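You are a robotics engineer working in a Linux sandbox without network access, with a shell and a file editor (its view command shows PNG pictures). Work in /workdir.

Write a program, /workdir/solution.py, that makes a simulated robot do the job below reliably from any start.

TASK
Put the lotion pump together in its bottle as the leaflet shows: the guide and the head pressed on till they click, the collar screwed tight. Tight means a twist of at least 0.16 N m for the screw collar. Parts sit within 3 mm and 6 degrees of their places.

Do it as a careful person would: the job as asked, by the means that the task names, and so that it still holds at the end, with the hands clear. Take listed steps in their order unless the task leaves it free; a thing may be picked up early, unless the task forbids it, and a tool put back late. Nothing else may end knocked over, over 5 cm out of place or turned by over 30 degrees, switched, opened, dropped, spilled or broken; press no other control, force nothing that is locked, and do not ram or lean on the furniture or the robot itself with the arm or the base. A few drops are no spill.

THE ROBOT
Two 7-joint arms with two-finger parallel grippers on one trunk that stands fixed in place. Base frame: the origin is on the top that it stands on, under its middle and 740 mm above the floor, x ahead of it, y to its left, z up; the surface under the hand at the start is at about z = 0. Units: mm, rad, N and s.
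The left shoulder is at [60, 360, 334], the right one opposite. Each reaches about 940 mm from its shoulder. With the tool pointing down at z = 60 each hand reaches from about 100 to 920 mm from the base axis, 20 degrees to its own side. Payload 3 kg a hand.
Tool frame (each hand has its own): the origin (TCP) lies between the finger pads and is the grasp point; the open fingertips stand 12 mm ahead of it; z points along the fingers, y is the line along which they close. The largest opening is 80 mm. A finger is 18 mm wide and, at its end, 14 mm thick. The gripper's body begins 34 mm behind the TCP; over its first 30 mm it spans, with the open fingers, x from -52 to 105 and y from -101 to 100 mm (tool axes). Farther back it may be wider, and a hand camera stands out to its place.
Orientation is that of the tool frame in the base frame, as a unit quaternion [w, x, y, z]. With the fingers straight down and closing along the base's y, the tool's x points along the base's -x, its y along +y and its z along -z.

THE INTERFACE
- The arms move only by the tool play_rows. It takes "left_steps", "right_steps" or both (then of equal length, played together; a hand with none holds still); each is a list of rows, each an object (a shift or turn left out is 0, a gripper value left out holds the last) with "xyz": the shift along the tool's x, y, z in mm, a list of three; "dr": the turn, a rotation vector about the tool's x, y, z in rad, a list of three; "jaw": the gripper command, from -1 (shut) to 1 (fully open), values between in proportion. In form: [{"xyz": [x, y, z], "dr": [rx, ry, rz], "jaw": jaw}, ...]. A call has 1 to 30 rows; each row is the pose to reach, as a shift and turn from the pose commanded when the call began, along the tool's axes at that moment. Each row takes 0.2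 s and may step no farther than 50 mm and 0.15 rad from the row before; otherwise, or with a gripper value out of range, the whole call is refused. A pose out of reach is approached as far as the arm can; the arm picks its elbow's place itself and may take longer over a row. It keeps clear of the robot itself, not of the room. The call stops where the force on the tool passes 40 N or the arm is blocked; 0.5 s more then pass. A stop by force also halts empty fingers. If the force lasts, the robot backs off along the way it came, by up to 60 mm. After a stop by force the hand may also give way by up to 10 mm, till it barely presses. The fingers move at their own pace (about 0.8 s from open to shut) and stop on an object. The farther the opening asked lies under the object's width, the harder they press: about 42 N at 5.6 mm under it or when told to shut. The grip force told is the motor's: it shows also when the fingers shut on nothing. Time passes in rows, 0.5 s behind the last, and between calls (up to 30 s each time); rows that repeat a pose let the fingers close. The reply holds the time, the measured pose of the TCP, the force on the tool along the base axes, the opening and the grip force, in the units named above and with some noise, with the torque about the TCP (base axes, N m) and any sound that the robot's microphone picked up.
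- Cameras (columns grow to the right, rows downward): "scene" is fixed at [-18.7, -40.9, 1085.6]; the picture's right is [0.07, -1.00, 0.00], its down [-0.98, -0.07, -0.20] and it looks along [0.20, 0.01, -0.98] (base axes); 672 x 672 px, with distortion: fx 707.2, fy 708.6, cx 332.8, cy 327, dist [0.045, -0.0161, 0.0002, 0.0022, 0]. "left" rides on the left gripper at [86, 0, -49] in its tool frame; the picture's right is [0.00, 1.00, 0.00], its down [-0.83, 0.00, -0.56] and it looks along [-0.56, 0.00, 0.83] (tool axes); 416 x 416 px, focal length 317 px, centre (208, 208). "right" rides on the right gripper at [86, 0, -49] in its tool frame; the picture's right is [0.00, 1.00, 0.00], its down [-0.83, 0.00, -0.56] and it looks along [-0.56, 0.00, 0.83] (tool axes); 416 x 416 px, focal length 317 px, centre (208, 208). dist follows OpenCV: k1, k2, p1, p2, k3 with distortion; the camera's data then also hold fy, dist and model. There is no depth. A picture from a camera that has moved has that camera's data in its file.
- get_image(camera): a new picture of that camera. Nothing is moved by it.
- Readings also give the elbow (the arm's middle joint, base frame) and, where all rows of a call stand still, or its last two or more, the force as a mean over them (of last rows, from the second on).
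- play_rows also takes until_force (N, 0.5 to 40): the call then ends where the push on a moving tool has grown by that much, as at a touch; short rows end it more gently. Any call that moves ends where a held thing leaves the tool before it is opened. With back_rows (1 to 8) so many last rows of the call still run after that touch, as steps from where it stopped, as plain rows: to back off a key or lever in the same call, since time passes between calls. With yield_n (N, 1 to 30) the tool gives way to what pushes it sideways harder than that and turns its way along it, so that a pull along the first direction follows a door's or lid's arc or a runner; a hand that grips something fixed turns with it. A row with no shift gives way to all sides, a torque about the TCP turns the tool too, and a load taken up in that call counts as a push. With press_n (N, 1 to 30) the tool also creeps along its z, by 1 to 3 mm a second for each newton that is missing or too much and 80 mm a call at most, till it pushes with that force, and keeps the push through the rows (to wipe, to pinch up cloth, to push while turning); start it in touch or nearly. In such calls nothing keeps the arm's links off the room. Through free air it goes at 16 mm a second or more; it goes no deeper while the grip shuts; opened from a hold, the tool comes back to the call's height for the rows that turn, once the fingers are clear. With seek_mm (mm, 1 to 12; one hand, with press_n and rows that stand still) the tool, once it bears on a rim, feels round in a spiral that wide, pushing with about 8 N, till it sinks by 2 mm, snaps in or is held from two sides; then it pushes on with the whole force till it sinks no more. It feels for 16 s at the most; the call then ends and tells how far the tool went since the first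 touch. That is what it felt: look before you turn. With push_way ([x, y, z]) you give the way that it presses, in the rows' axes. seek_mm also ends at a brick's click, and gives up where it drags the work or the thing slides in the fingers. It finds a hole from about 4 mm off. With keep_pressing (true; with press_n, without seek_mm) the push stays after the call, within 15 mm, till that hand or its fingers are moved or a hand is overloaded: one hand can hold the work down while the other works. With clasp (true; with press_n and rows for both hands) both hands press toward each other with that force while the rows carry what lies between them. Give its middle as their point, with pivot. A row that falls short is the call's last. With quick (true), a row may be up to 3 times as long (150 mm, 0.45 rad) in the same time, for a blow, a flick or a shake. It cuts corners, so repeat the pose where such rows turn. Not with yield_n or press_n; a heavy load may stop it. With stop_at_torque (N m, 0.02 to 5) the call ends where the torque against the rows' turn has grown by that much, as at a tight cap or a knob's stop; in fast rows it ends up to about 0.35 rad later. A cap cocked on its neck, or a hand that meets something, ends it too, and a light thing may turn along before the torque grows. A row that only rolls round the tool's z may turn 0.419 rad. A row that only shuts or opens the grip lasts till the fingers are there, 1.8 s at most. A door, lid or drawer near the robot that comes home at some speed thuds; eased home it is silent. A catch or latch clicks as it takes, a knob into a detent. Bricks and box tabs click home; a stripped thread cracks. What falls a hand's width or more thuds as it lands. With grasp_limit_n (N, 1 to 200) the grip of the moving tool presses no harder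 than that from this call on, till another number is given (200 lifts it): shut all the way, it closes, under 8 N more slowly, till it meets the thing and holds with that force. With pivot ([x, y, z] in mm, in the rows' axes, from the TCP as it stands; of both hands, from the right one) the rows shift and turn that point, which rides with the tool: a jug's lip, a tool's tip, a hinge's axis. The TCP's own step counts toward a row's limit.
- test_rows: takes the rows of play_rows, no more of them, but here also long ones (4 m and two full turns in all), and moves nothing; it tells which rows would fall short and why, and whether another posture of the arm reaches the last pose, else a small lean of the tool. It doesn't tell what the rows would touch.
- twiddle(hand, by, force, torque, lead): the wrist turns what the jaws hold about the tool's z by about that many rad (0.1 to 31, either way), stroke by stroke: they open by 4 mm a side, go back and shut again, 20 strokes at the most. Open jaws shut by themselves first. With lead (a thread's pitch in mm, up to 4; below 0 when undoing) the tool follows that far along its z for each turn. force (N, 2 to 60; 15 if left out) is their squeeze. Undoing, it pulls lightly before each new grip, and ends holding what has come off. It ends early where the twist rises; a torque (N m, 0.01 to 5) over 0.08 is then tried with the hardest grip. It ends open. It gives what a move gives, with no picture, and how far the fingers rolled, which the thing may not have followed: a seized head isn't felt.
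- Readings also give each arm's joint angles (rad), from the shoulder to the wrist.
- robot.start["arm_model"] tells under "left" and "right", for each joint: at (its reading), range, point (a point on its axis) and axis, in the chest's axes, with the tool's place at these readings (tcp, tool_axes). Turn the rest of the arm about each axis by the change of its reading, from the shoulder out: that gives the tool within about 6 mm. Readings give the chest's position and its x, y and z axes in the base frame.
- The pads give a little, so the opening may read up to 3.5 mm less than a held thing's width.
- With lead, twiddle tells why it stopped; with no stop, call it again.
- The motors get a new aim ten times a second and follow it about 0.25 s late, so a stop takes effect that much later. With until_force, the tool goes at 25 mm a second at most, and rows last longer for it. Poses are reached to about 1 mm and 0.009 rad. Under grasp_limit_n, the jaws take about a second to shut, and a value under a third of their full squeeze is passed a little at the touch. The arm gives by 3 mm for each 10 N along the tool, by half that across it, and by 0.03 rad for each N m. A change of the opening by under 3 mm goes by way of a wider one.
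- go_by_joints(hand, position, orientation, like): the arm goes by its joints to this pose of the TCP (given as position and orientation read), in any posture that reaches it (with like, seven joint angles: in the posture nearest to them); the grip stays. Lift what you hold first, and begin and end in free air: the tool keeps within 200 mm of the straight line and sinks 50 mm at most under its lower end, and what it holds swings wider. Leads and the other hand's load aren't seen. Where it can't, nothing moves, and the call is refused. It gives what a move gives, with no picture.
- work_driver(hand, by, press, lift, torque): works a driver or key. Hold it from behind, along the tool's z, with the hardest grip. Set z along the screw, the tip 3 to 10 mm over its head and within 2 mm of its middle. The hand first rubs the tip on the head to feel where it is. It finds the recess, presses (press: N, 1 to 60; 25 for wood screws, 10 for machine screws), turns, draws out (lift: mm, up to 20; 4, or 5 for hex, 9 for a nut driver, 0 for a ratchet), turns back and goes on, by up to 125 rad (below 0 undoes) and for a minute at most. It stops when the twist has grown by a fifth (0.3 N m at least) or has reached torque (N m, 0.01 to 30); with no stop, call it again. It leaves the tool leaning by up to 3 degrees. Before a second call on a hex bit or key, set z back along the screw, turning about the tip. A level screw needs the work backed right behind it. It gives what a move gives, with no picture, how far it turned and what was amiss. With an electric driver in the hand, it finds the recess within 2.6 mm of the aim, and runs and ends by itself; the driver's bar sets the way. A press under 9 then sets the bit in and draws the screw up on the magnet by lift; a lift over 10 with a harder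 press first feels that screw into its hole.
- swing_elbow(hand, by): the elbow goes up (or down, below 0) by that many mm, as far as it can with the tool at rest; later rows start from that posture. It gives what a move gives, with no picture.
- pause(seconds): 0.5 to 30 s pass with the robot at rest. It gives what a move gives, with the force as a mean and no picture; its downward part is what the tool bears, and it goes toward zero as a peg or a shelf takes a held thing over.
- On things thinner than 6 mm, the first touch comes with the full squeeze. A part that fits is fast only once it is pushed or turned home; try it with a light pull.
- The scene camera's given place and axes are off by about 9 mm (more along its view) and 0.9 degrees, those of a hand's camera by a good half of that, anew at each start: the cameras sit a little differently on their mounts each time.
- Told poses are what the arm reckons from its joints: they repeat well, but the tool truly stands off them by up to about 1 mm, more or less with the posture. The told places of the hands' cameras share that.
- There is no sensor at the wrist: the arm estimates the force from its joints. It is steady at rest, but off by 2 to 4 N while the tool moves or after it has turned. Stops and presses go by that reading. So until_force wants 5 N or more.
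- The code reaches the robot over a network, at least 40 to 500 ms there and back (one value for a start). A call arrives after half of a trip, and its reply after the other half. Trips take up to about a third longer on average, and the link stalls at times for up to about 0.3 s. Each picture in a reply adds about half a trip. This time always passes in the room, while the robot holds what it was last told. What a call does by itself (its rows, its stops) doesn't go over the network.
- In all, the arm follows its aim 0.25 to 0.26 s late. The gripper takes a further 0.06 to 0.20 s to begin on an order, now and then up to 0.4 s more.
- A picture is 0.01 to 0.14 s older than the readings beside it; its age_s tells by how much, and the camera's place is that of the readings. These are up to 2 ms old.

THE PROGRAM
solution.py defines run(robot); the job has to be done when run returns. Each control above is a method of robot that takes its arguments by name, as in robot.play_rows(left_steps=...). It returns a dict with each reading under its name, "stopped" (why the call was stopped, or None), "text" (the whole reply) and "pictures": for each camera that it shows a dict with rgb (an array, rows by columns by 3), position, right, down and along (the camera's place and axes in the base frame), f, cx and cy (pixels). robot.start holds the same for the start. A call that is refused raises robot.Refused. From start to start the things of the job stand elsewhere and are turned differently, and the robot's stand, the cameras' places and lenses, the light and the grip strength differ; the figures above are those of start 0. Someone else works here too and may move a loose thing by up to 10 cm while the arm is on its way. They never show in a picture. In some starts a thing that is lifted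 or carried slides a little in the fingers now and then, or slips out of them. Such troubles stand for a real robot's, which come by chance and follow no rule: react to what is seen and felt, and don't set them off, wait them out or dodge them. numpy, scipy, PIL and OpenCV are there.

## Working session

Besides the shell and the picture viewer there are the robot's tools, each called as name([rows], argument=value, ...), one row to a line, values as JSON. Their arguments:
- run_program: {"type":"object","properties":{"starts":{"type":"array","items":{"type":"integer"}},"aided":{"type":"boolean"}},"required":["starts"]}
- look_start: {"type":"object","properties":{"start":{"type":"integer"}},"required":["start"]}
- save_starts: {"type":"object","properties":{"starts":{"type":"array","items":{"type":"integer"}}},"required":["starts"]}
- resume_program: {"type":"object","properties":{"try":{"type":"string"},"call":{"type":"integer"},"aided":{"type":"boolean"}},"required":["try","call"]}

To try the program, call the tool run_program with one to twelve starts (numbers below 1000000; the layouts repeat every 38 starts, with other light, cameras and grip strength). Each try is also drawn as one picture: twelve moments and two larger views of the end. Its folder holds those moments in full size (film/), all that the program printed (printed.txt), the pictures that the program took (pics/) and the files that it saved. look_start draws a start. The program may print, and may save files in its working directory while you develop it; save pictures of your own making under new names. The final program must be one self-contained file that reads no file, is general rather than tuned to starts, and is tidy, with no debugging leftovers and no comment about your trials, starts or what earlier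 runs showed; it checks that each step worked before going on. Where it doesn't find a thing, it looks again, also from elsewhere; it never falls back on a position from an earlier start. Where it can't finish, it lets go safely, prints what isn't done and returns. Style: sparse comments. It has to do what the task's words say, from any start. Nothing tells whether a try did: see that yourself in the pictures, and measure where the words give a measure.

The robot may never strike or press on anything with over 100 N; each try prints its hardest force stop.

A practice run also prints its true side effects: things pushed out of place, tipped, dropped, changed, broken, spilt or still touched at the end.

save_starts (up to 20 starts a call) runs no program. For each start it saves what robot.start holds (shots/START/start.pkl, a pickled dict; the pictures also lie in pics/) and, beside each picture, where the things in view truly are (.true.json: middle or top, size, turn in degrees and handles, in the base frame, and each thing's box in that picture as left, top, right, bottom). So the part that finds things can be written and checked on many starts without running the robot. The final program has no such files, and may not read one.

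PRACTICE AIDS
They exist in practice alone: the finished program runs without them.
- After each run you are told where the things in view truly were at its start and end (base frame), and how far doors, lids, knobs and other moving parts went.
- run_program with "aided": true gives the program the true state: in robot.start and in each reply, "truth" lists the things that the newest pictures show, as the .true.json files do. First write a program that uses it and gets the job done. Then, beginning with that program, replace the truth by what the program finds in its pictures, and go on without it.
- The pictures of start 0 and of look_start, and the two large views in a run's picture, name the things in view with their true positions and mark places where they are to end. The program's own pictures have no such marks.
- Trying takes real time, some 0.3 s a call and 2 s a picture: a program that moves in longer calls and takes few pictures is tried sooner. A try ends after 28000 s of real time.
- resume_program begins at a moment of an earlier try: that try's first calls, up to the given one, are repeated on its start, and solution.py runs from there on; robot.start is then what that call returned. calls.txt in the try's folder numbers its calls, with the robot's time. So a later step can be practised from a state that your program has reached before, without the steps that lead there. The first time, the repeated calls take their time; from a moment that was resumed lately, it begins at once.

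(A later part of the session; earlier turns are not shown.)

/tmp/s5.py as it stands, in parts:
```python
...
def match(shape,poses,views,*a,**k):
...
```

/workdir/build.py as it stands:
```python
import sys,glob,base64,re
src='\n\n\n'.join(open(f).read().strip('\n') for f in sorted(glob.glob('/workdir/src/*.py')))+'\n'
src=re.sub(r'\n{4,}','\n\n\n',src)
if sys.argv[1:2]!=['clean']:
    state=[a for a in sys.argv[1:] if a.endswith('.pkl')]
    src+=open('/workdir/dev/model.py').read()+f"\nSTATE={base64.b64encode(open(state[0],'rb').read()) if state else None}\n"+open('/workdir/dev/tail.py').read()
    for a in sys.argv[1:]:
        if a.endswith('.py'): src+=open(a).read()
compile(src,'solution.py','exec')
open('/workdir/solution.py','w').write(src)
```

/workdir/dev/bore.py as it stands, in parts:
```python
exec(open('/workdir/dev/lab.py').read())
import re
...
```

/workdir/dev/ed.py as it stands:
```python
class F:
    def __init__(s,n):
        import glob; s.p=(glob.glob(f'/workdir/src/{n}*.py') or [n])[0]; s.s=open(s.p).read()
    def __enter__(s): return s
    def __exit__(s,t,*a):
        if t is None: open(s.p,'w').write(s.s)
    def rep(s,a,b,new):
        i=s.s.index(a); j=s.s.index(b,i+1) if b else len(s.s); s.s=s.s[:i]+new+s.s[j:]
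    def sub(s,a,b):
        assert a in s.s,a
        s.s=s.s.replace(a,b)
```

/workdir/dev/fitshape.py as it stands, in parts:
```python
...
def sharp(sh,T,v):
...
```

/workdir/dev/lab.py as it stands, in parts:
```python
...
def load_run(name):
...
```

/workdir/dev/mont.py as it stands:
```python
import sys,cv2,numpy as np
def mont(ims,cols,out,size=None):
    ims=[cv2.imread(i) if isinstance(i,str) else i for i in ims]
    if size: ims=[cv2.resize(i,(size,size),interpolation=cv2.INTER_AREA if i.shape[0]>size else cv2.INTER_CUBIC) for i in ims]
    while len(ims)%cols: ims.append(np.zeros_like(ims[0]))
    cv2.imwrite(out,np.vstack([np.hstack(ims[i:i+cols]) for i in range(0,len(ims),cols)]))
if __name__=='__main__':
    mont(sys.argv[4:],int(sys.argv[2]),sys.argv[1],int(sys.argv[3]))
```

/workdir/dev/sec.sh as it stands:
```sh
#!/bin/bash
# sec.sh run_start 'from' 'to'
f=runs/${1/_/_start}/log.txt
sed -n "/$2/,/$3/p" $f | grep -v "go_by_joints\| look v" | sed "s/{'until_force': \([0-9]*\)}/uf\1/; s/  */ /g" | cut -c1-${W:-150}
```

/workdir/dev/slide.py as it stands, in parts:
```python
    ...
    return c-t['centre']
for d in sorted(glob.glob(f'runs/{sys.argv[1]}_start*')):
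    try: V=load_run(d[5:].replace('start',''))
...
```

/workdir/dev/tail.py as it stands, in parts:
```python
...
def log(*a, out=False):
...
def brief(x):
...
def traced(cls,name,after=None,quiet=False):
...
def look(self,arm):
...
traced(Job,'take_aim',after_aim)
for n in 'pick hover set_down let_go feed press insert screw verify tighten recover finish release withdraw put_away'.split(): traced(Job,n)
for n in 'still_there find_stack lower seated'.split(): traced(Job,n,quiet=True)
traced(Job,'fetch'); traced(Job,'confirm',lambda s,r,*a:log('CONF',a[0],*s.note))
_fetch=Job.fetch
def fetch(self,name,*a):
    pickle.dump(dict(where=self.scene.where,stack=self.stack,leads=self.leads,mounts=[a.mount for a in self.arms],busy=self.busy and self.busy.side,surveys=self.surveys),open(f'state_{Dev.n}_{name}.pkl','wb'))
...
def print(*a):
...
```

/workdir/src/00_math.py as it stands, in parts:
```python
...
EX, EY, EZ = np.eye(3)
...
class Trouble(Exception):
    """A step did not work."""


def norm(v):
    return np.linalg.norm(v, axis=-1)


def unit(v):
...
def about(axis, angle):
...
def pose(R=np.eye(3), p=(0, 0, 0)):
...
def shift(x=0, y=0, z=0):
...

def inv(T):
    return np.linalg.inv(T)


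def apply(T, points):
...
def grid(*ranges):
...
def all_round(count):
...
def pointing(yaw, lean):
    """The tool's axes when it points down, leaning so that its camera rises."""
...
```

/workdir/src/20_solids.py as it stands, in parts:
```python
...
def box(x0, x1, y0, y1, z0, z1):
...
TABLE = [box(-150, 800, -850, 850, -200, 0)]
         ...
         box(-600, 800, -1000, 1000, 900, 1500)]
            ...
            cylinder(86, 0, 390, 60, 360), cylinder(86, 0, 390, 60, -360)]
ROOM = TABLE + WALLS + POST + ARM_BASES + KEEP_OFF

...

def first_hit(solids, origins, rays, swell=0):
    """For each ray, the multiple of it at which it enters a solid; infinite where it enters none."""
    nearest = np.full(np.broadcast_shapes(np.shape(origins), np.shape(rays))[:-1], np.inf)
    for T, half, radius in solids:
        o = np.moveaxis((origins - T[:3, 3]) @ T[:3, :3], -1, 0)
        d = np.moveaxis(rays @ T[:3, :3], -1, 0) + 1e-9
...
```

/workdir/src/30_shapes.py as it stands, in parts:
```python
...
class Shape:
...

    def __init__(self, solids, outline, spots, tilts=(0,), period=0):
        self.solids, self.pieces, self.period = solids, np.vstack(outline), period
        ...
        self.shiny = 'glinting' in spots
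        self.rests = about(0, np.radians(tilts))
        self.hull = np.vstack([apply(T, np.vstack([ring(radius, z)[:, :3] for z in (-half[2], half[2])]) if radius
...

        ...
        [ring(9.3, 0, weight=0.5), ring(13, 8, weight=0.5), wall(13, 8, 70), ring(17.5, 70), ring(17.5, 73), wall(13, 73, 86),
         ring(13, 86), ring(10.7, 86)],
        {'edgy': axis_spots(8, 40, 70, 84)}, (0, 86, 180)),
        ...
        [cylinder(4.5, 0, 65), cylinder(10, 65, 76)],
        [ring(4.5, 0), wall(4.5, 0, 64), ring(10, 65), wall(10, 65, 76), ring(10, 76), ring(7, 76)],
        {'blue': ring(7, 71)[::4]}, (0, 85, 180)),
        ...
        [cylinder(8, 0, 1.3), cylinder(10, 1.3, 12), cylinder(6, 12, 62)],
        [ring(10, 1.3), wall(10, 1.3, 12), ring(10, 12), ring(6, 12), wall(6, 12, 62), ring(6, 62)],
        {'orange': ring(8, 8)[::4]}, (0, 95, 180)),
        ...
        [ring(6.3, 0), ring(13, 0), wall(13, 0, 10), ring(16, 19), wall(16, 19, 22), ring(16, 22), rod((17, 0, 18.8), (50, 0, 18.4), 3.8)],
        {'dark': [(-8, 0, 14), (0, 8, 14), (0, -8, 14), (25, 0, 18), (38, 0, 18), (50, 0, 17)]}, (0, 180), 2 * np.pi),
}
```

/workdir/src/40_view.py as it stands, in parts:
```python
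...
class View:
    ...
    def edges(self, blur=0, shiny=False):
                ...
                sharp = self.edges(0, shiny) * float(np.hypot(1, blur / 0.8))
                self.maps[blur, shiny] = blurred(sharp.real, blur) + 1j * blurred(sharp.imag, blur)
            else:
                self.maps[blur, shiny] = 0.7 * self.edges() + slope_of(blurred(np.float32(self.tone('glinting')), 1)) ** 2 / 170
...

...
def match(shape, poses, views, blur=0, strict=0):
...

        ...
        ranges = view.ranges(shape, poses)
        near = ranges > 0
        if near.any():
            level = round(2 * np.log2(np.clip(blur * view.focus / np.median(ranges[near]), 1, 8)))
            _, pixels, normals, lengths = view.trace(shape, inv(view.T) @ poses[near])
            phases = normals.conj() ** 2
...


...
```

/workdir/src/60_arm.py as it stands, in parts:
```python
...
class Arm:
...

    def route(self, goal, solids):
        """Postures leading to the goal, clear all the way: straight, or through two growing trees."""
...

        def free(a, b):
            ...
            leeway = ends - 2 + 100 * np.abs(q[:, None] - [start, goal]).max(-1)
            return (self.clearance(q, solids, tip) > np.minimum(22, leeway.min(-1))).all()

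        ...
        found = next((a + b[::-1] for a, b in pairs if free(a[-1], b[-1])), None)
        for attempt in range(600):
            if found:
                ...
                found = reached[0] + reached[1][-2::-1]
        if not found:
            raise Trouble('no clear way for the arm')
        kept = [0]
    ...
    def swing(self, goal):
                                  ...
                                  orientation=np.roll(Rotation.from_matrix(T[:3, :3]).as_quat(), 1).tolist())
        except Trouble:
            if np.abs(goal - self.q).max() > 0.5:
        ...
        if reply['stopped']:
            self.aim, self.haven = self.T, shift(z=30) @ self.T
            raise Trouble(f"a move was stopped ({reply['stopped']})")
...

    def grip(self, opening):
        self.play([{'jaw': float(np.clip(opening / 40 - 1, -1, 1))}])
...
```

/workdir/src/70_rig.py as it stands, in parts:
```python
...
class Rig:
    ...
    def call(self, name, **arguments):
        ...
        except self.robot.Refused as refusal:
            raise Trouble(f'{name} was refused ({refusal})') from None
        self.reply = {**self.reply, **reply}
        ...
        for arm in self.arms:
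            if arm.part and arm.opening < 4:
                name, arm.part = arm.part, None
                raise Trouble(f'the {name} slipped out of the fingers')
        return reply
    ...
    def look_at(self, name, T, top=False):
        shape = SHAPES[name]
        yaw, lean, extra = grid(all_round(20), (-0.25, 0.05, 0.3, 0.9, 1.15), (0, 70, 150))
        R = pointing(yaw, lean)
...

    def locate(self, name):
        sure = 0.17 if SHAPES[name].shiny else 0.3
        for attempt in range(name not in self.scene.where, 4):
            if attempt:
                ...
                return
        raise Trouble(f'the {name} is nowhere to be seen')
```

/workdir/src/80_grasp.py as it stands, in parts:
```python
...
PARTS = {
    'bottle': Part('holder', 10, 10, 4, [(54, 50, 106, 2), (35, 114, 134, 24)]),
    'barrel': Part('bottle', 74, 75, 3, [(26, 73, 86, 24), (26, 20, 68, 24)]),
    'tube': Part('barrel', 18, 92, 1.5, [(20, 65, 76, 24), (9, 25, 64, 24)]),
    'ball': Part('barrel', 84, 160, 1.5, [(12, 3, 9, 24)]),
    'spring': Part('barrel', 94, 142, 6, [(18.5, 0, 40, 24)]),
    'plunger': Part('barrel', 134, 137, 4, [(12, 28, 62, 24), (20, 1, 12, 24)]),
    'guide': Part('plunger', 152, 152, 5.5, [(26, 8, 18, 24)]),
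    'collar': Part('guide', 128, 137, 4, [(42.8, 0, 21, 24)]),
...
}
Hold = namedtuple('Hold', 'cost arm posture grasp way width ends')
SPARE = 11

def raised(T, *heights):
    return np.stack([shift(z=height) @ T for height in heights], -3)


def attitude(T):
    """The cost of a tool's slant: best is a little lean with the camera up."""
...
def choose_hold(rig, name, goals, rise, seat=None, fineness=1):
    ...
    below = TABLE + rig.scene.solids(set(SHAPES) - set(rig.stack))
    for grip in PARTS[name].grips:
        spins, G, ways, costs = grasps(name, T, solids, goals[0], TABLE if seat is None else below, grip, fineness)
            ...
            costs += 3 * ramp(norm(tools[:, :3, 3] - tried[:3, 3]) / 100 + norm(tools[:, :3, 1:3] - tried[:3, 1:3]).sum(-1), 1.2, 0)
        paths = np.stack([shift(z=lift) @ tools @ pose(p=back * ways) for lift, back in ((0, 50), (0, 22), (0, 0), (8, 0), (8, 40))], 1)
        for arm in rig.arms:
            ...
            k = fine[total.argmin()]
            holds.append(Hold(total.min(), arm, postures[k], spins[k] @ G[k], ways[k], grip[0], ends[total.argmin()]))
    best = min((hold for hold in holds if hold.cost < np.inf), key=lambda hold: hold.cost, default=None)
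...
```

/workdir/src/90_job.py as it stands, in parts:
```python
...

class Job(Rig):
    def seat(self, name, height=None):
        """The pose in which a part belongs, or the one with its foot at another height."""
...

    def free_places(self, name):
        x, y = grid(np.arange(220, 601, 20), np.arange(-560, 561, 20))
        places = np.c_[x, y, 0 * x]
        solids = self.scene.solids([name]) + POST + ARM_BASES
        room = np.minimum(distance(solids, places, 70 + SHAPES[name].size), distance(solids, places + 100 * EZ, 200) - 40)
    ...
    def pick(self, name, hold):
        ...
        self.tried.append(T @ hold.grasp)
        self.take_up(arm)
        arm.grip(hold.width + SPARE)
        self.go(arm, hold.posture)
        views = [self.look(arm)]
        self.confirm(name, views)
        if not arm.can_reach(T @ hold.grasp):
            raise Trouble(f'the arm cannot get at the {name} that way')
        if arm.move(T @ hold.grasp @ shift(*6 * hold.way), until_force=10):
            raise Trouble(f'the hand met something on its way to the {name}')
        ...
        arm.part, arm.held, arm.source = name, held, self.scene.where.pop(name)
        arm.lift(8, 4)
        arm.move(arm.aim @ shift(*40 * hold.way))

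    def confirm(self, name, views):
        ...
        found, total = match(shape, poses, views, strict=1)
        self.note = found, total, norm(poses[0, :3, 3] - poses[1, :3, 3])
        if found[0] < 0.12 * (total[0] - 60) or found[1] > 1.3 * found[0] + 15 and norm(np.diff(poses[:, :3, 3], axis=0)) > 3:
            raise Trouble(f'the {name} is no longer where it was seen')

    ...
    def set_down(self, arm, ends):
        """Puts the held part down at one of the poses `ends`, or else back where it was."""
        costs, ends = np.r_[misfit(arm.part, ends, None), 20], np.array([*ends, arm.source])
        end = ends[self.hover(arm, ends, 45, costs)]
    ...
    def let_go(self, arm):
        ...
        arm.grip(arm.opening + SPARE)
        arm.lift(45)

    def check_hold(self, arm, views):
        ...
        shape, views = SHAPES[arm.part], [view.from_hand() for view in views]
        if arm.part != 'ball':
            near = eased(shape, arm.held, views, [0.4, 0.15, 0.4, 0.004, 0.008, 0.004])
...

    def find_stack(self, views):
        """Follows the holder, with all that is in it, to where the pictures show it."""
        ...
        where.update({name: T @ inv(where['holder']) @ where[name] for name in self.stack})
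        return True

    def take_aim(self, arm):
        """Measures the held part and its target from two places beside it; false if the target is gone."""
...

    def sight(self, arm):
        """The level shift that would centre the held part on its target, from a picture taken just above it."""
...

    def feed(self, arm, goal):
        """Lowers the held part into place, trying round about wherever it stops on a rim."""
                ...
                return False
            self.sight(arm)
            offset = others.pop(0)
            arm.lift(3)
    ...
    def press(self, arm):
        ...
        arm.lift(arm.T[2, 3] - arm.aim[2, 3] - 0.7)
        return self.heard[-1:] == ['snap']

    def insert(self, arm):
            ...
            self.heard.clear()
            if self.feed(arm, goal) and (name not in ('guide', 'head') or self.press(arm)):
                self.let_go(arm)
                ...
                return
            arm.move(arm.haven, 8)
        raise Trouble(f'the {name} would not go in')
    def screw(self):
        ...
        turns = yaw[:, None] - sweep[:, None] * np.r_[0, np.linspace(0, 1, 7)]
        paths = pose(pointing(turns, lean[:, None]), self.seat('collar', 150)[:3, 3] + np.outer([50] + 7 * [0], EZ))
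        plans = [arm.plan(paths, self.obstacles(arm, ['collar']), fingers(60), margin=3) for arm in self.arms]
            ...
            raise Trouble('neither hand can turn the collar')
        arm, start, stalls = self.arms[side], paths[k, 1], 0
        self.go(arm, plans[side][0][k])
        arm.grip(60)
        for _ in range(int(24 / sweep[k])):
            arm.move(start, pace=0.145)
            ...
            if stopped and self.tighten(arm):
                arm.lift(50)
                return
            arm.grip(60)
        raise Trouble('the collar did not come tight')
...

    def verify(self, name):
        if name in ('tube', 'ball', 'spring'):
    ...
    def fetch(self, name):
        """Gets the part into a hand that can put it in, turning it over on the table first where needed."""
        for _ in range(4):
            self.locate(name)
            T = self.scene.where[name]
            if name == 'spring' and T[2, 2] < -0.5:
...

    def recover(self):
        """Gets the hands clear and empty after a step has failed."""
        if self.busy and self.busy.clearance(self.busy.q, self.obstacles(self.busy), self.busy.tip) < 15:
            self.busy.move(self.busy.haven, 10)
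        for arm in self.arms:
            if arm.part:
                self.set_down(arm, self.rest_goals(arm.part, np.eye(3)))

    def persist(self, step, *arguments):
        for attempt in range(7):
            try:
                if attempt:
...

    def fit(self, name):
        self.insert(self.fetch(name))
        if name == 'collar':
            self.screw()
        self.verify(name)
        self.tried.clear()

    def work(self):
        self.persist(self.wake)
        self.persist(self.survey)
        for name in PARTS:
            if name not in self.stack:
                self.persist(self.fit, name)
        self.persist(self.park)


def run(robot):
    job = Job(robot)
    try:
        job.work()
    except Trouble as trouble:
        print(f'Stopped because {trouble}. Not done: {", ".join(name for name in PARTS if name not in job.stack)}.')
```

```bash
cd /workdir && cat > dev/feeds.py <<'E'
import re,glob,sys,collections
res=collections.defaultdict(list)
for d in sorted(x for a in sys.argv[1:] for x in glob.glob(f'runs/{a}_*')):
    part=None;cur=None
    for l in open(d+'/log.txt'):
        if m:=re.search(r' pick (\w+) Hold',l): part=m[1]
        if m:=re.search(r' feed \w+ T\[.* ([\d.]+) *\]',l): cur=[]; gz=float(m[1])
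        elif cur is not None and '= feed' in l:
            res[part].append((d.split('start')[1],cur,'True' in l)); cur=None
        elif cur is not None and 'STOP' in l: cur.append(round(float(re.search(r'\} \[.*? ([\d.]+) *\] F',l)[1])-gz))
for p,v in res.items(): print(p,len(v),' '.join(f"{s}:{c if len(c)<5 else str(c[:2])+f'x{len(c)}'}{'' if ok else '!'}".replace(', ',',') for s,c,ok in v if c))
E
python3 dev/feeds.py 034; sh dev/sec.sh 034_0 ' press right' 'let_go' 2>/dev/null | head -12 | cut -c1-150;  grep -A8 ' press ' runs/034_start3/log.txt | cut -c1-150
```

```text
bottle 10 11:[1] 12:[2] 21:[1]
barrel 17 12:[5,6]x13! 12:[5,5]x13! 12:[5,5]x13! 12:[4,4]x13! 12:[4,4]x13! 12:[9,9]x13! 2:[3,3]x13! 2:[3,3] 3:[0]
tube 9 
ball 9 
spring 9 24:[5]
plunger 9 
guide 9 18:[1] 24:[3]
collar 9 0:[14] 1:[0] 11:[14,15] 3:[14]
 277  443.8   press left
 278  444.7     . l 1   [235.7 -11.1 177.2] F [2.3 1.8 8.3] M [0.02, 0.13, 0.06] o 24.5   
 279  445.6     . l 1   [236.1 -11.3 177.2] F [ 0.5  3.3 11.5] M [-0.02, 0.07, 0.03] o 24.5   
 280  446.4     . l 1   [236.  -11.4 177.2] F [ 0.9  2.2 16.4] M [0.05, 0.07, -0.03] o 24.5   
 281  447.3     . l 1   [235.7 -11.2 177.3] F [ 2.4 -0.8  4.6] M [0.04, 0.09, -0.02] o 24.5   
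 281  447.3   = press -> True
 281  447.3   let_go left
 282  448.4     . l 1 jaw  [235.7 -11.2 175.9] F [1.  1.  0.7] M [-0.01, 0.03, 0.03] o 35.5   
 283  449.7     . l 3   [235.3 -10.9 221.6] F [ 1.6 -0.2 -0.1] M [0.09, 0.21, 0.06] o 35.5   
 283  449.7 verify guide
 284  451.2   . go_by_joints l [254.  -24.3 276. ] dq 0.08 o 35.5  
 285  452.3   . go_by_joints l [254.1 -23.8 235.6] dq 0.09 o 35.5  
 286  452.3   look v79
 287  455.0   . go_by_joints l [235.8 -71.7 249.9] dq 0.009 o 35.5  
```

```bash
cd /workdir && cat > /tmp/e.py <<'E'
import sys; sys.path.insert(0,'dev')
from ed import F
with F('00') as f:
    f.sub('''    """A step did not work."""
''','''    """A step did not work."""


class Refusal(Trouble):
    """The robot did not take an order."""
''')
with F('20') as f:
    f.sub("ROOM = TABLE + WALLS +","LAMP = [box(-80, 90, -1050, -555, 0, 460)]\nROOM = TABLE + WALLS + LAMP +")
    f.sub("\n\n\n\ndef first_hit","\n\n\ndef first_hit")
with F('30') as f:
    f.sub("ring(10.7, 86)","ring(11.2, 86)")
    f.sub("ring(7, 76)","ring(7.15, 76)")
    f.sub("wall(6, 12, 62), ring(6, 62)","wall(6, 12, 60), ring(4.9, 62)")
    f.sub("tilts=(0,), period=0):","tilts=(0,), period=0, rolls=0):")
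    f.sub("about(0, np.radians(tilts))","about(0, np.radians(tilts)) @ about(2, np.radians(rolls))")
    f.sub("(50, 0, 17)]}, (0, 180), 2 * np.pi)","(50, 0, 17)]},\n        (0, 81, -81, 180), 2 * np.pi, (0, -13, 13, 0))")
with F('40') as f:
    f.sub('''                self.maps[blur, shiny] = blurred(sharp.real, blur) + 1j * blurred(sharp.imag, blur)
''','''                soft = blurred(np.dstack([sharp.real, sharp.imag]), blur)
                if blur > 2:
                    soft = cv2.resize(soft, None, fx=0.5, fy=0.5)
                self.maps[blur, shiny] = soft[..., 0] + 1j * soft[..., 1]
''')
    f.rep('''        near = ranges > 0
        if near.any():''','''            _, pixels''','''        shown = np.nonzero(ranges)[0]
        for first in range(0, len(shown), 800):
            near = shown[first:first + 800]
            level = round(2 * np.log2(np.clip(blur * view.focus / np.median(ranges[shown]), 1, 8)))
''')
with F('60') as f:
    f.sub("def route(self, goal, solids):","def route(self, goal, solids, margin=22):")
    f.sub("np.minimum(22, leeway","np.minimum(margin, leeway")
    f.sub("range(600)","range(400)")
    f.sub('''        if not found:
            raise''','''        if not found and margin > 8:
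            return self.route(goal, solids, 8)
        if not found:
            raise''')
    f.sub("        except Trouble:","        except Refusal:")
    f.sub("self.aim, self.haven = self.T, shift(z=30) @ self.T","self.aim = self.haven = self.T")
    f.sub('''    def grip(self''','''    def withdraw(self, solids, least=0):
        """Goes straight up for as long as there is room, and no less than `least`."""
        heights = np.arange(max(least, 15), 91, 15)
        fine = np.cumprod(self.can_slide(raised(self.aim, *heights), solids) | (heights <= least))
        self.lift((heights * fine).max())
        self.haven = self.aim

    def grip(self''')
with F('80') as f:
    f.rep("def raised(","def attitude","")
    f.sub("10, 10, 4,","10, 10, 16,"); f.sub("74, 75, 3,","74, 75, 25,"); f.sub("94, 142, 6,","94, 142, 9,"); f.sub("134, 137, 4,","134, 137, 14,"); f.sub("152, 152, 5.5,","152, 152, 12,")
with F('00') as f:
    f.sub("def inv(T):",'''def raised(T, *heights):
    return np.stack([shift(z=height) @ T for height in heights], -3)


def inv(T):''')
with F('70') as f:
    f.sub("raise Trouble(f'{name} was refused","raise Refusal(f'{name} was refused")
    f.sub('''            if arm.part and arm.opening < 4:
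                name, arm.part = arm.part, None
''','''            if arm.part and (arm.opening < 4 or 'left the tool' in str(reply.get('stopped'))):
                name, arm.part = arm.part, None
                arm.aim = arm.haven = arm.T
                arm.grip(20)
''')
    f.sub("(-0.25, 0.05, 0.3, 0.9, 1.15)","(-0.45, -0.2, 1.35) if top else (-0.25, 0.05, 0.3, 0.9, 1.15)")
    f.sub("    def locate(self, name):\n",'    def locate(self, name):\n        """Finds a loose part, going over the whole table again where needed; tells whether it did."""\n')
    f.sub('''                return
        raise Trouble(f'the {name} is nowhere to be seen')''','''                return True
        del self.scene.where[name]
        return False''')
    f.sub("range(name not in self.scene.where, 4)","range(name not in self.scene.where, 3)")
with F('90') as f:
    f.sub('''class Job(Rig):
''','''def bore_signs(view, barrel):
    """How clearly a picture down the barrel shows each part in it; from 1 on there is no doubt.

    The tube is a small bright hole in a dark ring, the ball a wider disc with a blue rim, and the spring covers the ring."""
    logs = np.log(view.rgb + 8.0)
    x, y = grid(*[np.arange(-2.5, 2.6, 0.25)] * 2)
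    circles = np.multiply.outer(np.arange(14), about(2, all_round(48)) @ EX)
    pixels = view.pixel(apply(inv(view.T) @ barrel, np.c_[x, y, 0 * x + 20][:, None, None] + circles))
    rings = np.stack([map_coordinates(logs[..., k], [pixels.imag, pixels.real], order=1) for k in range(3)], -1)
    rings = rings[rings[:, :7].std(2).sum((1, 2)).argmin()].mean(1)
    light, blue = rings.mean(1), (rings - rings[-1]) @ [-1, 0, 1]
    return {'tube': (light[1] - light[4]) / 0.8, 'ball': min((light[4] - light[6]) / 0.45, blue[5] / 0.25),
            'spring': (light[9] - light[7] + 2 * blue[4]) / 1.15}


class Job(Rig):
    def __init__(self, robot):
        super().__init__(robot)
        self.released, self.stuck, self.turned = False, False, 0

''')
    f.rep("    def free_places","        places = np",'''    def free_places(self, name):
        middle = self.scene.where['holder'][1, 3]
        x, y = grid(np.arange(220, 601, 20), np.arange(middle - 380, min(middle + 500, 560), 20))
''')
    f.sub('''        arm.lift(8, 4)
''','''        arm.lift(hold.lift, 4)
''')
    f.sub('''            raise Trouble(f'the {name} is no longer''','''            del self.scene.where[name]
            raise Trouble(f'the {name} is no longer''')
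    f.sub("        self.note = found, total, norm(poses[0, :3, 3] - poses[1, :3, 3])\n","")
    f.sub("costs, ends = np.r_[misfit(arm.part, ends, None), 20], np.array([*ends, arm.source])",
          "costs, ends = np.r_[misfit(arm.part, ends, None), 20], np.array([*self.scene.rested(arm.part, ends), arm.source])")
    f.sub('''        arm.lift(45)
''','''        arm.withdraw(self.obstacles(arm), 45)
''')
    f.rep("        if arm.part != 'ball':","    def find_stack",'''        if arm.part == 'ball':
            return
        merit = merit_of(shape, views)
        length, share = grid(np.arange(0, 18, 0.7), np.linspace(0, 1, 7))
        downs = -unit(np.outer(share, arm.T[2, :3]) + np.outer(1 - share, arm.held[:3, :3] @ arm.source[2, :3]))
        slid = pose(p=downs * length[:, None]) @ arm.held
        slight = [0.4, 0.15, 0.4, 0.004, 0.008, 0.004]
        options = np.array([eased(shape, arm.held, views, slight), eased(shape, slid[merit(slid, 0.5).argmax()], views, slight),
                            fitted(shape, arm.held, views, [3, 0.2, 3, 0.005, 0.08, 0.005])])
        arm.held = options[np.argmax((merit(options, 0) - [0, 10, 30]) / [1, 1.15, 1.5])]

''')
    f.rep("    def sight","    def feed","")
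    f.sub("            self.sight(arm)\n","")
    f.sub("        return self.heard[-1:] == ['snap']\n","")
    f.rep("            if self.feed(arm, goal) and","            arm.move(arm.haven, 8)",'''            if self.feed(arm, goal):
                if name in ('guide', 'head'):
                    self.press(arm)
                self.released = True
                return self.let_go(arm)
''')
    f.sub("np.outer([50] + 7 * [0], EZ)","np.outer([65] + 7 * [0], EZ)")
    f.sub("arm, start, stalls = self.arms[side], paths[k, 1], 0","arm = self.arms[side]")
    f.rep("        self.go(arm, plans[side][0][k])\n        arm.grip(60)","        for _ in range(int(24",'''        self.take_up(arm)
        arm.grip(60)
        self.go(arm, plans[side][0][k])
        if not self.find_stack([self.look(arm)]):
            self.survey()
            raise Trouble('the bottle is no longer where it was seen')
        start = pose(paths[k, 1, :3, :3], self.seat('collar', 150)[:3, 3])
''')
    f.sub('''                arm.lift(50)
                return
''','''                return arm.withdraw(self.obstacles(arm), 45)
''')
    f.rep("    def verify","    def fetch",'''    def gauge(self, name, views, T):
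        """The likeness and pose of a part that is thought to stand on the stack, turned like T."""
        shape = SHAPES[name]
        self.scene.shade(views, name)
        rise, yaw = grid(np.arange(-2, 70, 0.7), all_round(72) if name == 'head' else 0)
        poses = pose(about(2, yaw) @ T[:3, :3], T[:3, 3] + np.outer(rise, EZ))
        T = poses[np.argmax(merit_of(shape, views, strict=1)(poses, 0.7) - rise)]
        T = fitted(shape, T, views, [0.6, 0.6, 1, 0.015, 0.015, 0.03])
        found, total = match(shape, T[None], views, strict=1)
        return found[0] / (total[0] + 60), T

    def verify(self, name):
        """Adds the part to the stack if it is seen to sit in its place."""
        doubt, self.stuck = 1 if self.released else 0.7, False
        self.scene.where[name] = self.seat(name, 137 if name == 'collar' else None)
        if name in ('tube', 'ball', 'spring'):
            yaw, lean, height = grid(all_round(20), (0.3, 0.6, 0.9), (130, 170))
            views = self.look_from(pointing(yaw, lean), self.seat(name, 160)[:3, 3] + np.outer(height, EZ), height / 100, 1)
            sign, off = bore_signs(views[0], self.scene.where['barrel'])[name], 0
        else:
            views = self.look_at(name, self.scene.where[name], top=True)
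            likeness, T = self.gauge(name, views, self.scene.where[name])
            sign, off = likeness / 0.2, T[2, 3] - self.scene.where[name][2, 3]
        self.note = sign, off
        if sign < doubt and not self.find_stack(views):
            self.survey()
            raise Trouble('the holder is no longer where it was seen')
        self.released = False
        if sign < doubt:
            del self.scene.where[name]
            raise Trouble(f'the {name} is not in its place')
        if off > (3.5 if name not in ('guide', 'head') or self.heard[-1:] == ['snap'] else 2):
            self.scene.where[name], self.stuck = T, True
            raise Trouble(f'the {name} sits too high')
        self.stack.append(name)
        self.find_stack(views)

''')
    f.sub('''            self.locate(name)
            T =''','''            if not (self.stuck and name in self.scene.where or self.locate(name)):
                return None
            T =''')
    f.sub('''turning it over on the table first where needed."""''','''by way of the table where needed; None if it is not found."""''')
    f.rep("    def recover","    def persist",'''    def recover(self):
        """Gets the hands clear and empty after a step has failed."""
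        arm = self.busy
        if arm:
            if arm.clearance(arm.q, self.obstacles(arm), arm.tip) < 15:
                arm.move(arm.haven, 10)
            arm.withdraw(self.obstacles(arm))
            if arm.part:
                self.set_down(arm, self.rest_goals(arm.part, np.eye(3)))

''')
    f.rep("    def fit(",None,'''    def fit(self, name):
        if not self.released and (arm := self.fetch(name)):
            self.insert(arm)
        self.verify(name)
        self.tried.clear()

    def work(self):
        self.persist(self.wake)
        self.persist(self.survey)
        for name in PARTS:
            if name not in self.stack:
                self.persist(self.fit, name)
                if name == 'collar':
                    self.persist(self.screw)
        self.persist(self.park)


def run(robot):
    job = Job(robot)
    try:
        job.work()
    except Trouble as trouble:
        print(f'Stopped because {trouble}. Not done: {", ".join(name for name in PARTS if name not in job.stack)}.')
''')
with F('80') as f:
    f.sub("'cost arm posture grasp way width ends'","'cost arm posture grasp way lift width ends'")
    f.sub('''    for grip in PARTS[name].grips:''','''    lift = 8 + max(goals[0, 2, 3] + rise - 18 - T[2, 3], 0) * rig.stuck
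    for grip in PARTS[name].grips:''')
    f.sub("shift(z=lift) @ tools @ pose(p=back * ways) for lift, back in ((0, 50), (0, 22), (0, 0), (8, 0), (8, 40))","shift(z=up) @ tools @ pose(p=back * ways) for up, back in ((0, 50), (0, 22), (0, 0), (lift, 0), (lift, 40))")
    f.sub("ways[k], grip[0]","ways[k], lift, grip[0]")
with F('90') as f:
    f.sub('''        arm.lift(hold.lift, 4)
''','''        self.stuck = False
        arm.lift(hold.lift, 4)
''')
with F('dev/tail.py') as f:
    f.sub("; traced(Job,'confirm',lambda s,r,*a:log('CONF',a[0],*s.note))","")
    f.sub("screw verify tighten recover","screw recover")
    f.sub("for n in 'still_there","traced(Job,'verify',lambda s,r,*a:log('VER',a[0],brief(list(s.note)))); traced(Job,'tighten',lambda s,r,*a:log('TWIST',s.note.round(2).tolist(),'turned',round(s.turned,1)))\nfor n in 'gauge still_there")
E
python3 /tmp/e.py && cat > dev/gauge.py <<'E'
exec(open('/workdir/dev/lab.py').read())
import re
rows=[]
nxt={'bottle':'barrel','plunger':'guide','guide':'collar','collar':'head'}
for d in sorted(glob.glob(f'runs/{sys.argv[1]}')):
    try: V=load_run(d[5:].replace('start',''))
    except FileNotFoundError: continue
    for m in re.finditer(r'verify (bottle|barrel|plunger|guide|collar|head)\n(?:.*\n)*?.*look v(\d+)',open(d+'/log.txt').read()):
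        k=int(m[2]); views=[V[k],V[k+1]]; n=m[1]
        job=Job.__new__(Job); job.scene=Scene(); job.scene.where=dict(views[0].where)
        s,T=job.gauge(n,views,job.scene.where[n]); o=f'{s:.2f} {T[:3,3]-job.scene.where[n][:3,3]} {np.degrees(np.arccos(T[2,2])):.1f}'
        a=nxt.get(n,'plunger')
        if n!='head': job.scene.where[a]=job.seat(a,137 if a=='collar' else None) if PARTS[a].onto!='guide' or n=='guide' else None; s,T=job.gauge(a,views,job.scene.where[a]); o+=f' | absent {a} {s:.2f} {T[2,3]-job.scene.where[a][2,3]:.0f}'
        rows.append((n,d.split('start')[1],o))
for r in sorted(rows): print(*r)
E
python3 dev/gauge.py '034_*'
```

```text
barrel 0 0.70 [1.11 0.03 0.01] 0.3 | absent plunger 0.10 20
barrel 1 0.56 [ 0.45 -0.44 -0.65] 0.3 | absent plunger 0.10 22
barrel 11 0.76 [0.09 0.55 0.38] 0.5 | absent plunger 0.15 22
barrel 12 0.67 [-0.54  0.06 -0.17] 0.8 | absent plunger 0.13 21
barrel 17 0.67 [-1.11  0.15  0.32] 0.8 | absent plunger 0.11 21
barrel 18 0.64 [ 0.1  -0.01  0.76] 0.4 | absent plunger 0.09 21
barrel 2 0.69 [ 0.27 -1.59  0.03] 1.5 | absent plunger 0.13 22
barrel 21 0.66 [ 0.23 -0.59 -0.05] 0.2 | absent plunger 0.11 20
barrel 24 0.72 [-1.28  0.05 -0.1 ] 1.1 | absent plunger 0.09 20
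barrel 3 0.68 [ 0.74 -0.52 -0.92] 0.6 | absent plunger 0.15 21
bottle 0 0.67 [ 1.86  0.93 -0.98] 0.6 | absent barrel 0.30 -4
bottle 1 0.69 [-0.86 -0.73 -1.13] 0.3 | absent barrel 0.35 -4
bottle 11 0.68 [ 0.71  0.56 -2.53] 0.0 | absent barrel 0.29 -6
bottle 12 0.60 [ 0.66  1.02 -1.99] 0.2 | absent barrel 0.24 -4
bottle 17 0.68 [ 0.57  0.18 -0.36] 0.3 | absent barrel 0.25 -3
bottle 18 0.47 [-0.34 -3.63 -2.2 ] 3.1 | absent barrel 0.22 -5
bottle 2 0.63 [-1.5  -0.24 -1.12] 0.6 | absent barrel 0.36 -3
bottle 21 0.62 [-0.21 -0.08 -1.91] 0.2 | absent barrel 0.23 -5
bottle 24 0.63 [ 0.35 -0.55 -1.73] 0.4 | absent barrel 0.23 -4
bottle 3 0.66 [ 0.14 -0.28 -1.08] 0.4 | absent barrel 0.29 -3
guide 0 0.54 [ 0.61 -0.87 -1.17] 0.4 | absent collar 0.21 8
guide 1 0.53 [ 0.57  0.6  -0.96] 1.1 | absent collar 0.12 9
guide 11 0.49 [ 1.12 -0.45 -0.16] 2.1 | absent collar 0.23 8
guide 17 0.54 [ 0.37 -0.29 -0.81] 1.3 | absent collar 0.19 8
guide 18 0.45 [ 0.35  0.01 -1.39] 0.8 | absent collar 0.23 9
guide 2 0.50 [-0.5  -0.92 -2.05] 0.8 | absent collar 0.10 0
guide 21 0.55 [0.16 0.81 0.35] 2.0 | absent collar 0.14 10
guide 24 0.41 [ 0.43 -0.75  0.03] 1.3 | absent collar 0.11 7
guide 3 0.52 [ 0.88 -1.09  0.06] 0.2 | absent collar 0.24 10
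plunger 0 0.25 [-1.76  1.83 11.92] 1.5 | absent guide 0.30 -5
plunger 1 0.44 [ 1.31 -0.27 -0.48] 1.1 | absent guide 0.40 -5
plunger 11 0.30 [-0.22  1.2  11.36] 1.6 | absent guide 0.35 -4
plunger 17 0.48 [ 0.21  0.22 -1.26] 0.2 | absent guide 0.40 -0
plunger 18 0.28 [ 0.82 -0.61 20.35] 2.6 | absent guide 0.42 -3
plunger 2 0.41 [ 0.31 -1.31 -1.62] 1.1 | absent guide 0.40 -3
plunger 21 0.42 [-0.68 -0.47 -0.41] 0.6 | absent guide 0.41 -3
plunger 24 0.42 [-0.13  0.15 -1.27] 0.4 | absent guide 0.41 -1
plunger 3 0.46 [ 0.15 -0.37 -0.82] 0.4 | absent guide 0.42 -4
```

```bash
cd /workdir && cat > /tmp/e.py <<'E'
import sys; sys.path.insert(0,'dev')
from ed import F
with F('90') as f:
    f.rep("        rise, yaw = grid(np.arange(-2, 70","    def verify",'''        merit, options = merit_of(shape, views, strict=1), []
        for rises in ([0], np.arange(3, 70)):
            rise, yaw = grid(rises, all_round(72) if name == 'head' else 0)
            poses = pose(about(2, yaw) @ T[:3, :3], T[:3, 3] + np.outer(rise, EZ))
            options.append(fitted(shape, poses[merit(poses, 0.8).argmax()], views, [0.7, 0.7, 0.4, 0.012, 0.012, 0.03]))
        found, total = match(shape, np.array(options), views, strict=1)
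        likeness = found / (total + 60)
        k = np.argmax(likeness / [1, 1.4])
        return likeness[k], options[k]

''')
E
python3 /tmp/e.py && python3 dev/gauge.py '034_*' | grep -v "^barrel"; python3 build.py
```

```text
bottle 0 0.67 [ 2.02  0.77 -0.85] 0.6 | absent barrel 0.28 -0
bottle 1 0.69 [-1.02 -0.31 -0.63] 0.2 | absent barrel 0.33 -2
bottle 11 0.65 [ 0.88  0.07 -2.03] 0.2 | absent barrel 0.21 -1
bottle 12 0.60 [ 0.54  0.92 -1.52] 0.1 | absent barrel 0.22 -1
bottle 17 0.68 [ 0.56  0.2  -0.42] 0.3 | absent barrel 0.25 -2
bottle 18 0.62 [-0.95 -0.26 -1.35] 0.9 | absent barrel 0.20 -1
bottle 2 0.62 [-2.04 -0.03 -0.62] 0.8 | absent barrel 0.34 -1
bottle 21 0.60 [-0.33 -0.09 -1.2 ] 0.1 | absent barrel 0.24 0
bottle 24 0.62 [ 0.16 -0.62 -1.26] 0.3 | absent barrel 0.18 0
bottle 3 0.66 [ 0.1  -0.62 -0.8 ] 0.5 | absent barrel 0.27 -1
guide 0 0.55 [ 0.55 -0.62 -0.91] 0.9 | absent collar 0.19 12
guide 1 0.53 [ 0.51  0.44 -0.96] 0.8 | absent collar 0.12 9
guide 11 0.49 [ 0.83 -0.31 -0.32] 1.0 | absent collar 0.23 9
guide 17 0.55 [-0.02 -0.16 -0.53] 1.3 | absent collar 0.18 9
guide 18 0.46 [ 0.74 -0.1  -0.86] 1.2 | absent collar 0.21 1
guide 2 0.50 [-0.49 -0.79 -1.73] 1.3 | absent collar 0.10 -1
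guide 21 0.55 [-0.15  0.45  0.3 ] 0.5 | absent collar 0.13 10
guide 24 0.42 [ 0.71 -0.68 -0.22] 1.7 | absent collar 0.14 -1
guide 3 0.52 [ 0.92 -1.01  0.13] 0.1 | absent collar 0.22 -1
plunger 0 0.41 [-1.49 -0.08 -1.46] 0.7 | absent guide 0.26 -0
plunger 1 0.47 [ 0.62  0.01 -0.37] 0.4 | absent guide 0.38 -1
plunger 11 0.35 [-0.81  0.23 -0.67] 0.8 | absent guide 0.28 -2
plunger 17 0.49 [ 0.67 -0.28 -1.06] 0.8 | absent guide 0.40 0
plunger 18 0.40 [ 0.21 -0.29 -0.58] 0.5 | absent guide 0.37 1
plunger 2 0.42 [ 0.2  -1.09 -1.13] 1.0 | absent guide 0.37 -1
plunger 21 0.45 [ 0.43  0.16 -0.79] 0.7 | absent guide 0.38 -1
plunger 24 0.41 [ 0.22  0.18 -0.77] 0.6 | absent guide 0.40 -2
plunger 3 0.46 [ 0.28 -0.55 -0.77] 0.3 | absent guide 0.42 0
```

run_program(starts=[3,12], aided=true)

```text
start 3: the program ran to its end; ended at 597 s after 385 calls; force stops 0; side effects: none; picture: runs/036_start3/film.png
truly, at the start (base frame, mm): bottle holder middle [235.0, -11.0, 19.0], turned 101.0 degrees; oblong lotion bottle middle [183.0, 145.0, 76.0], turned 166.0 degrees; pump barrel middle [229.0, 249.0, 52.0], turned -22.0 degrees; dip tube middle [302.0, 214.0, 47.0], turned 11.0 degrees; steel valve ball middle [301.0, -137.0, 15.0], turned -134.0 degrees; pump spring middle [93.0, 46.0, 20.0], turned 4.0 degrees; pump plunger middle [279.0, -242.0, 40.0], turned -83.0 degrees; stem guide middle [490.0, -39.0, 9.0], turned 153.0 degrees; screw collar middle [505.0, 226.0, 11.0], turned 4.0 degrees; pump head middle [420.0, 17.0, 12.0], turned -114.0 degrees; lotion pump leaflet middle [573.0, -294.0, 133.0], turned -92.0 degrees; large pump parts board middle [287.0, 199.0, 20.0], turned -95.0 degrees; small pump parts board middle [300.0, -219.0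, 11.0], turned -88.0 degrees
truly, at the end (base frame, mm): bottle holder middle [236.0, -11.0, 19.0], turned 100.0 degrees; oblong lotion bottle middle [236.0, -10.0, 77.0], turned 99.0 degrees; pump barrel middle [235.0, -11.0, 117.0], turned 11.0 degrees; pump plunger middle [235.0, -11.0, 165.0], turned -129.0 degrees; stem guide middle [235.0, -11.0, 161.0], turned 177.0 degrees; screw collar middle [236.0, -10.0, 139.0], turned -16.0 degrees; pump head middle [239.0, -31.0, 197.0], turned -79.0 degrees
 385  597.0 END head 759s real 95 pics

start 12: the program ran to its end; ended at 781 s after 441 calls; force stops 0; side effects: none; picture: runs/036_start12/film.png
truly, at the start (base frame, mm): bottle holder middle [164.0, -23.0, 19.0], turned 67.0 degrees; oblong lotion bottle middle [109.0, 189.0, 67.0], turned -102.0 degrees; pump barrel middle [218.0, 265.0, 52.0], turned 112.0 degrees; dip tube middle [394.0, 395.0, 38.0], turned 66.0 degrees; steel valve ball middle [383.0, -135.0, 15.0], turned 50.0 degrees; pump spring middle [298.0, -158.0, 29.0], turned -139.0 degrees; pump plunger middle [485.0, 68.0, 31.0], turned 109.0 degrees; stem guide middle [78.0, -165.0, 9.0], turned -143.0 degrees; screw collar middle [314.0, 20.0, 11.0], turned 146.0 degrees; pump head middle [450.0, -11.0, 12.0], turned 45.0 degrees; lotion pump leaflet middle [525.0, -279.0, 133.0], turned -93.0 degrees; small pump parts board middle [295.0, -220.0, 11.0], turned -90.0 degrees; large pump parts board middle [305.0, 190.0, 20.0], turned -90.0 degrees
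truly, at the end (base frame, mm): bottle holder middle [164.0, -23.0, 19.0], turned 67.0 degrees; oblong lotion bottle middle [164.0, -22.0, 77.0], turned 67.0 degrees; pump barrel middle [164.0, -23.0, 117.0], turned -177.0 degrees; stem guide middle [164.0, -23.0, 161.0], turned -130.0 degrees; screw collar middle [164.0, -22.0, 139.0], turned 113.0 degrees; pump head middle [171.0, -4.0, 196.0], turned 69.0 degrees
  59  115.9     TROUBLE hover the bottle slipped out of the fingers
 438  780.9 END head 972s real 113 pics
```

```bash
cd /workdir && for s in 3 12; do grep -h "VER\|TWIST\|HEARD" runs/036_start$s/log.txt | awk '{$1="";$2="";print}' | tr '\n' ';'; echo; done; grep -A12 ' press ' runs/036_start3/log.txt | tail -13 | cut -c1-150; sed -n '/ screw$/,/fetch head/p' runs/036_start3/log.txt | tail -14 | cut -c1-190
```

```text
  VER bottle [2.38,0.05];  VER barrel [2.76,-0.51];  VER tube [1.62,0];  VER ball [1.88,0];  VER spring [1.27,0];  VER plunger [2.15,-1.52];  HEARD snap;  VER guide [2.73,-1.21];  VER collar [2.58,-2.42];  TWIST [-0.07, 0.23, 0.53] turned 12.6;  HEARD snap;  VER head [2.38,-0.63];
  VER bottle [2.56,-0.36];  VER barrel [2.84,0.25];  VER tube [1.91,0];  VER ball [2.28,0];  VER spring [1.63,0];  VER plunger [2.56,-1.35];  HEARD snap;  VER guide [2.29,-0.64];  VER collar [2.86,-1.33];  TWIST [0.05, 0.08, 0.26, 0.54] turned 13.2;  HEARD snap;  VER head [2.56,-1.31];
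 369  578.3   press left
 370  579.2     . l 1   [235.5 -10.5 213.2] F [ 1.5 -0.3  0.2] M [0.11, 0.19, 0.01] o 30.4   
 371  580.1     . l 1   [235.5 -10.7 213.1] F [ 1.2 -0.3  3.2] M [0.14, 0.08, 0.1] o 30.4   
 372  581.0     . l 1   [235.5 -10.3 213. ] F [ 1.  -0.9  5.5] M [0.1, 0.12, 0.14] o 30.4   
 373  581.9     . l 1   [235.8 -11.  212.6] F [0.8 1.  8.4] M [0.03, 0.12, 0.16] o 30.4   
 374  582.8     . l 1   [235.9 -11.2 212.2] F [ 0.8  1.4 10.6] M [0.05, 0.1, 0.15] o 30.4   
 375  583.6     . l 1   [236.  -11.  210.5] F [0.5 0.2 9.6] M [0.11, 0.13, 0.06] o 30.4   
 376  584.5     . l 1   [236.  -11.  209.2] F [-0.2  0.1  9. ] M [0.2, 0.04, 0.04] o 30.4  snap 
 376  584.5     HEARD snap
 377  585.4     . l 1   [236.  -10.5 209.1] F [ 0.2 -0.8  1.5] M [0.06, -0.03, 0.0] o 30.4   
 377  585.4   let_go left
 378  586.5     . l 1 jaw  [235.9 -10.3 208.8] F [ 0.  -0.7 -1. ] M [0.04, -0.1, 0.03] o 41.6   
 379  588.2     . l 5   [235.8  -9.7 298.9] F [ 0.3  0.6 -0.8] M [0.0, 0.04, 0.04] o 41.6   
 334  519.3   . l 1 jaw  [237.8 -11.7 150.1] F [ 0.4  0.5 -0.7] M [-0.05, 0.12, 0.05] o 42.5   
 335  522.6   . l 13  {'stop_at_torque': 0.4} [236.7 -12.2 149.4] F [-1.7  0.8  1.7] M [-0.03, 0.79, 0.05] o 42.5   
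 336  523.7   . l 1 jaw  [237.2 -12.1 149.1] F [ 1.2 -0.1 -1.4] M [0.1, 0.36, 0.07] o 60.5   
 337  527.0   . l 13   [237.8 -11.4 149.9] F [-0.8 -0.6  0.7] M [0.02, -0.16, -0.09] o 60.5   
 338  528.8   . l 1 jaw  [237.7 -11.3 149.9] F [-0.3 -1.6  1. ] M [0.06, -0.07, -0.16] o 42.3   
 339  536.0   . l 30  {'stop_at_torque': 0.4} [236.9 -12.2 149.2] F [ 0.3  2.3 -1. ] M [0.03, 0.41, -0.05] o 42.3 STOP row 30 (left hand): the torque grew by t  
 339  536.0   tighten left
 340  536.9     . l 1   [236.6 -12.2 149.1] F [ 2.7  3.9 -1.7] M [-0.04, 0.45, 0.25] o 42.3   
 341  537.8     . l 1   [236.4 -12.2 149.1] F [ 0.8  4.7 -2.4] M [-0.05, 0.37, 0.55] o 42.3   
 342  538.9     . l 1 jaw  [236.2 -12.4 148.8] F [ 1.5  4.4 -2.2] M [-0.07, 0.43, 0.02] o 60.3   
 342  538.9   = tighten -> True
 342  538.9   TWIST [-0.07, 0.23, 0.53] turned 12.6
 343  540.6   . l 5   [237.2 -12.5 239. ] F [ 0.4  3.5 -1.5] M [0.04, 0.41, -0.06] o 60.3   
 343  540.6 fetch head
```

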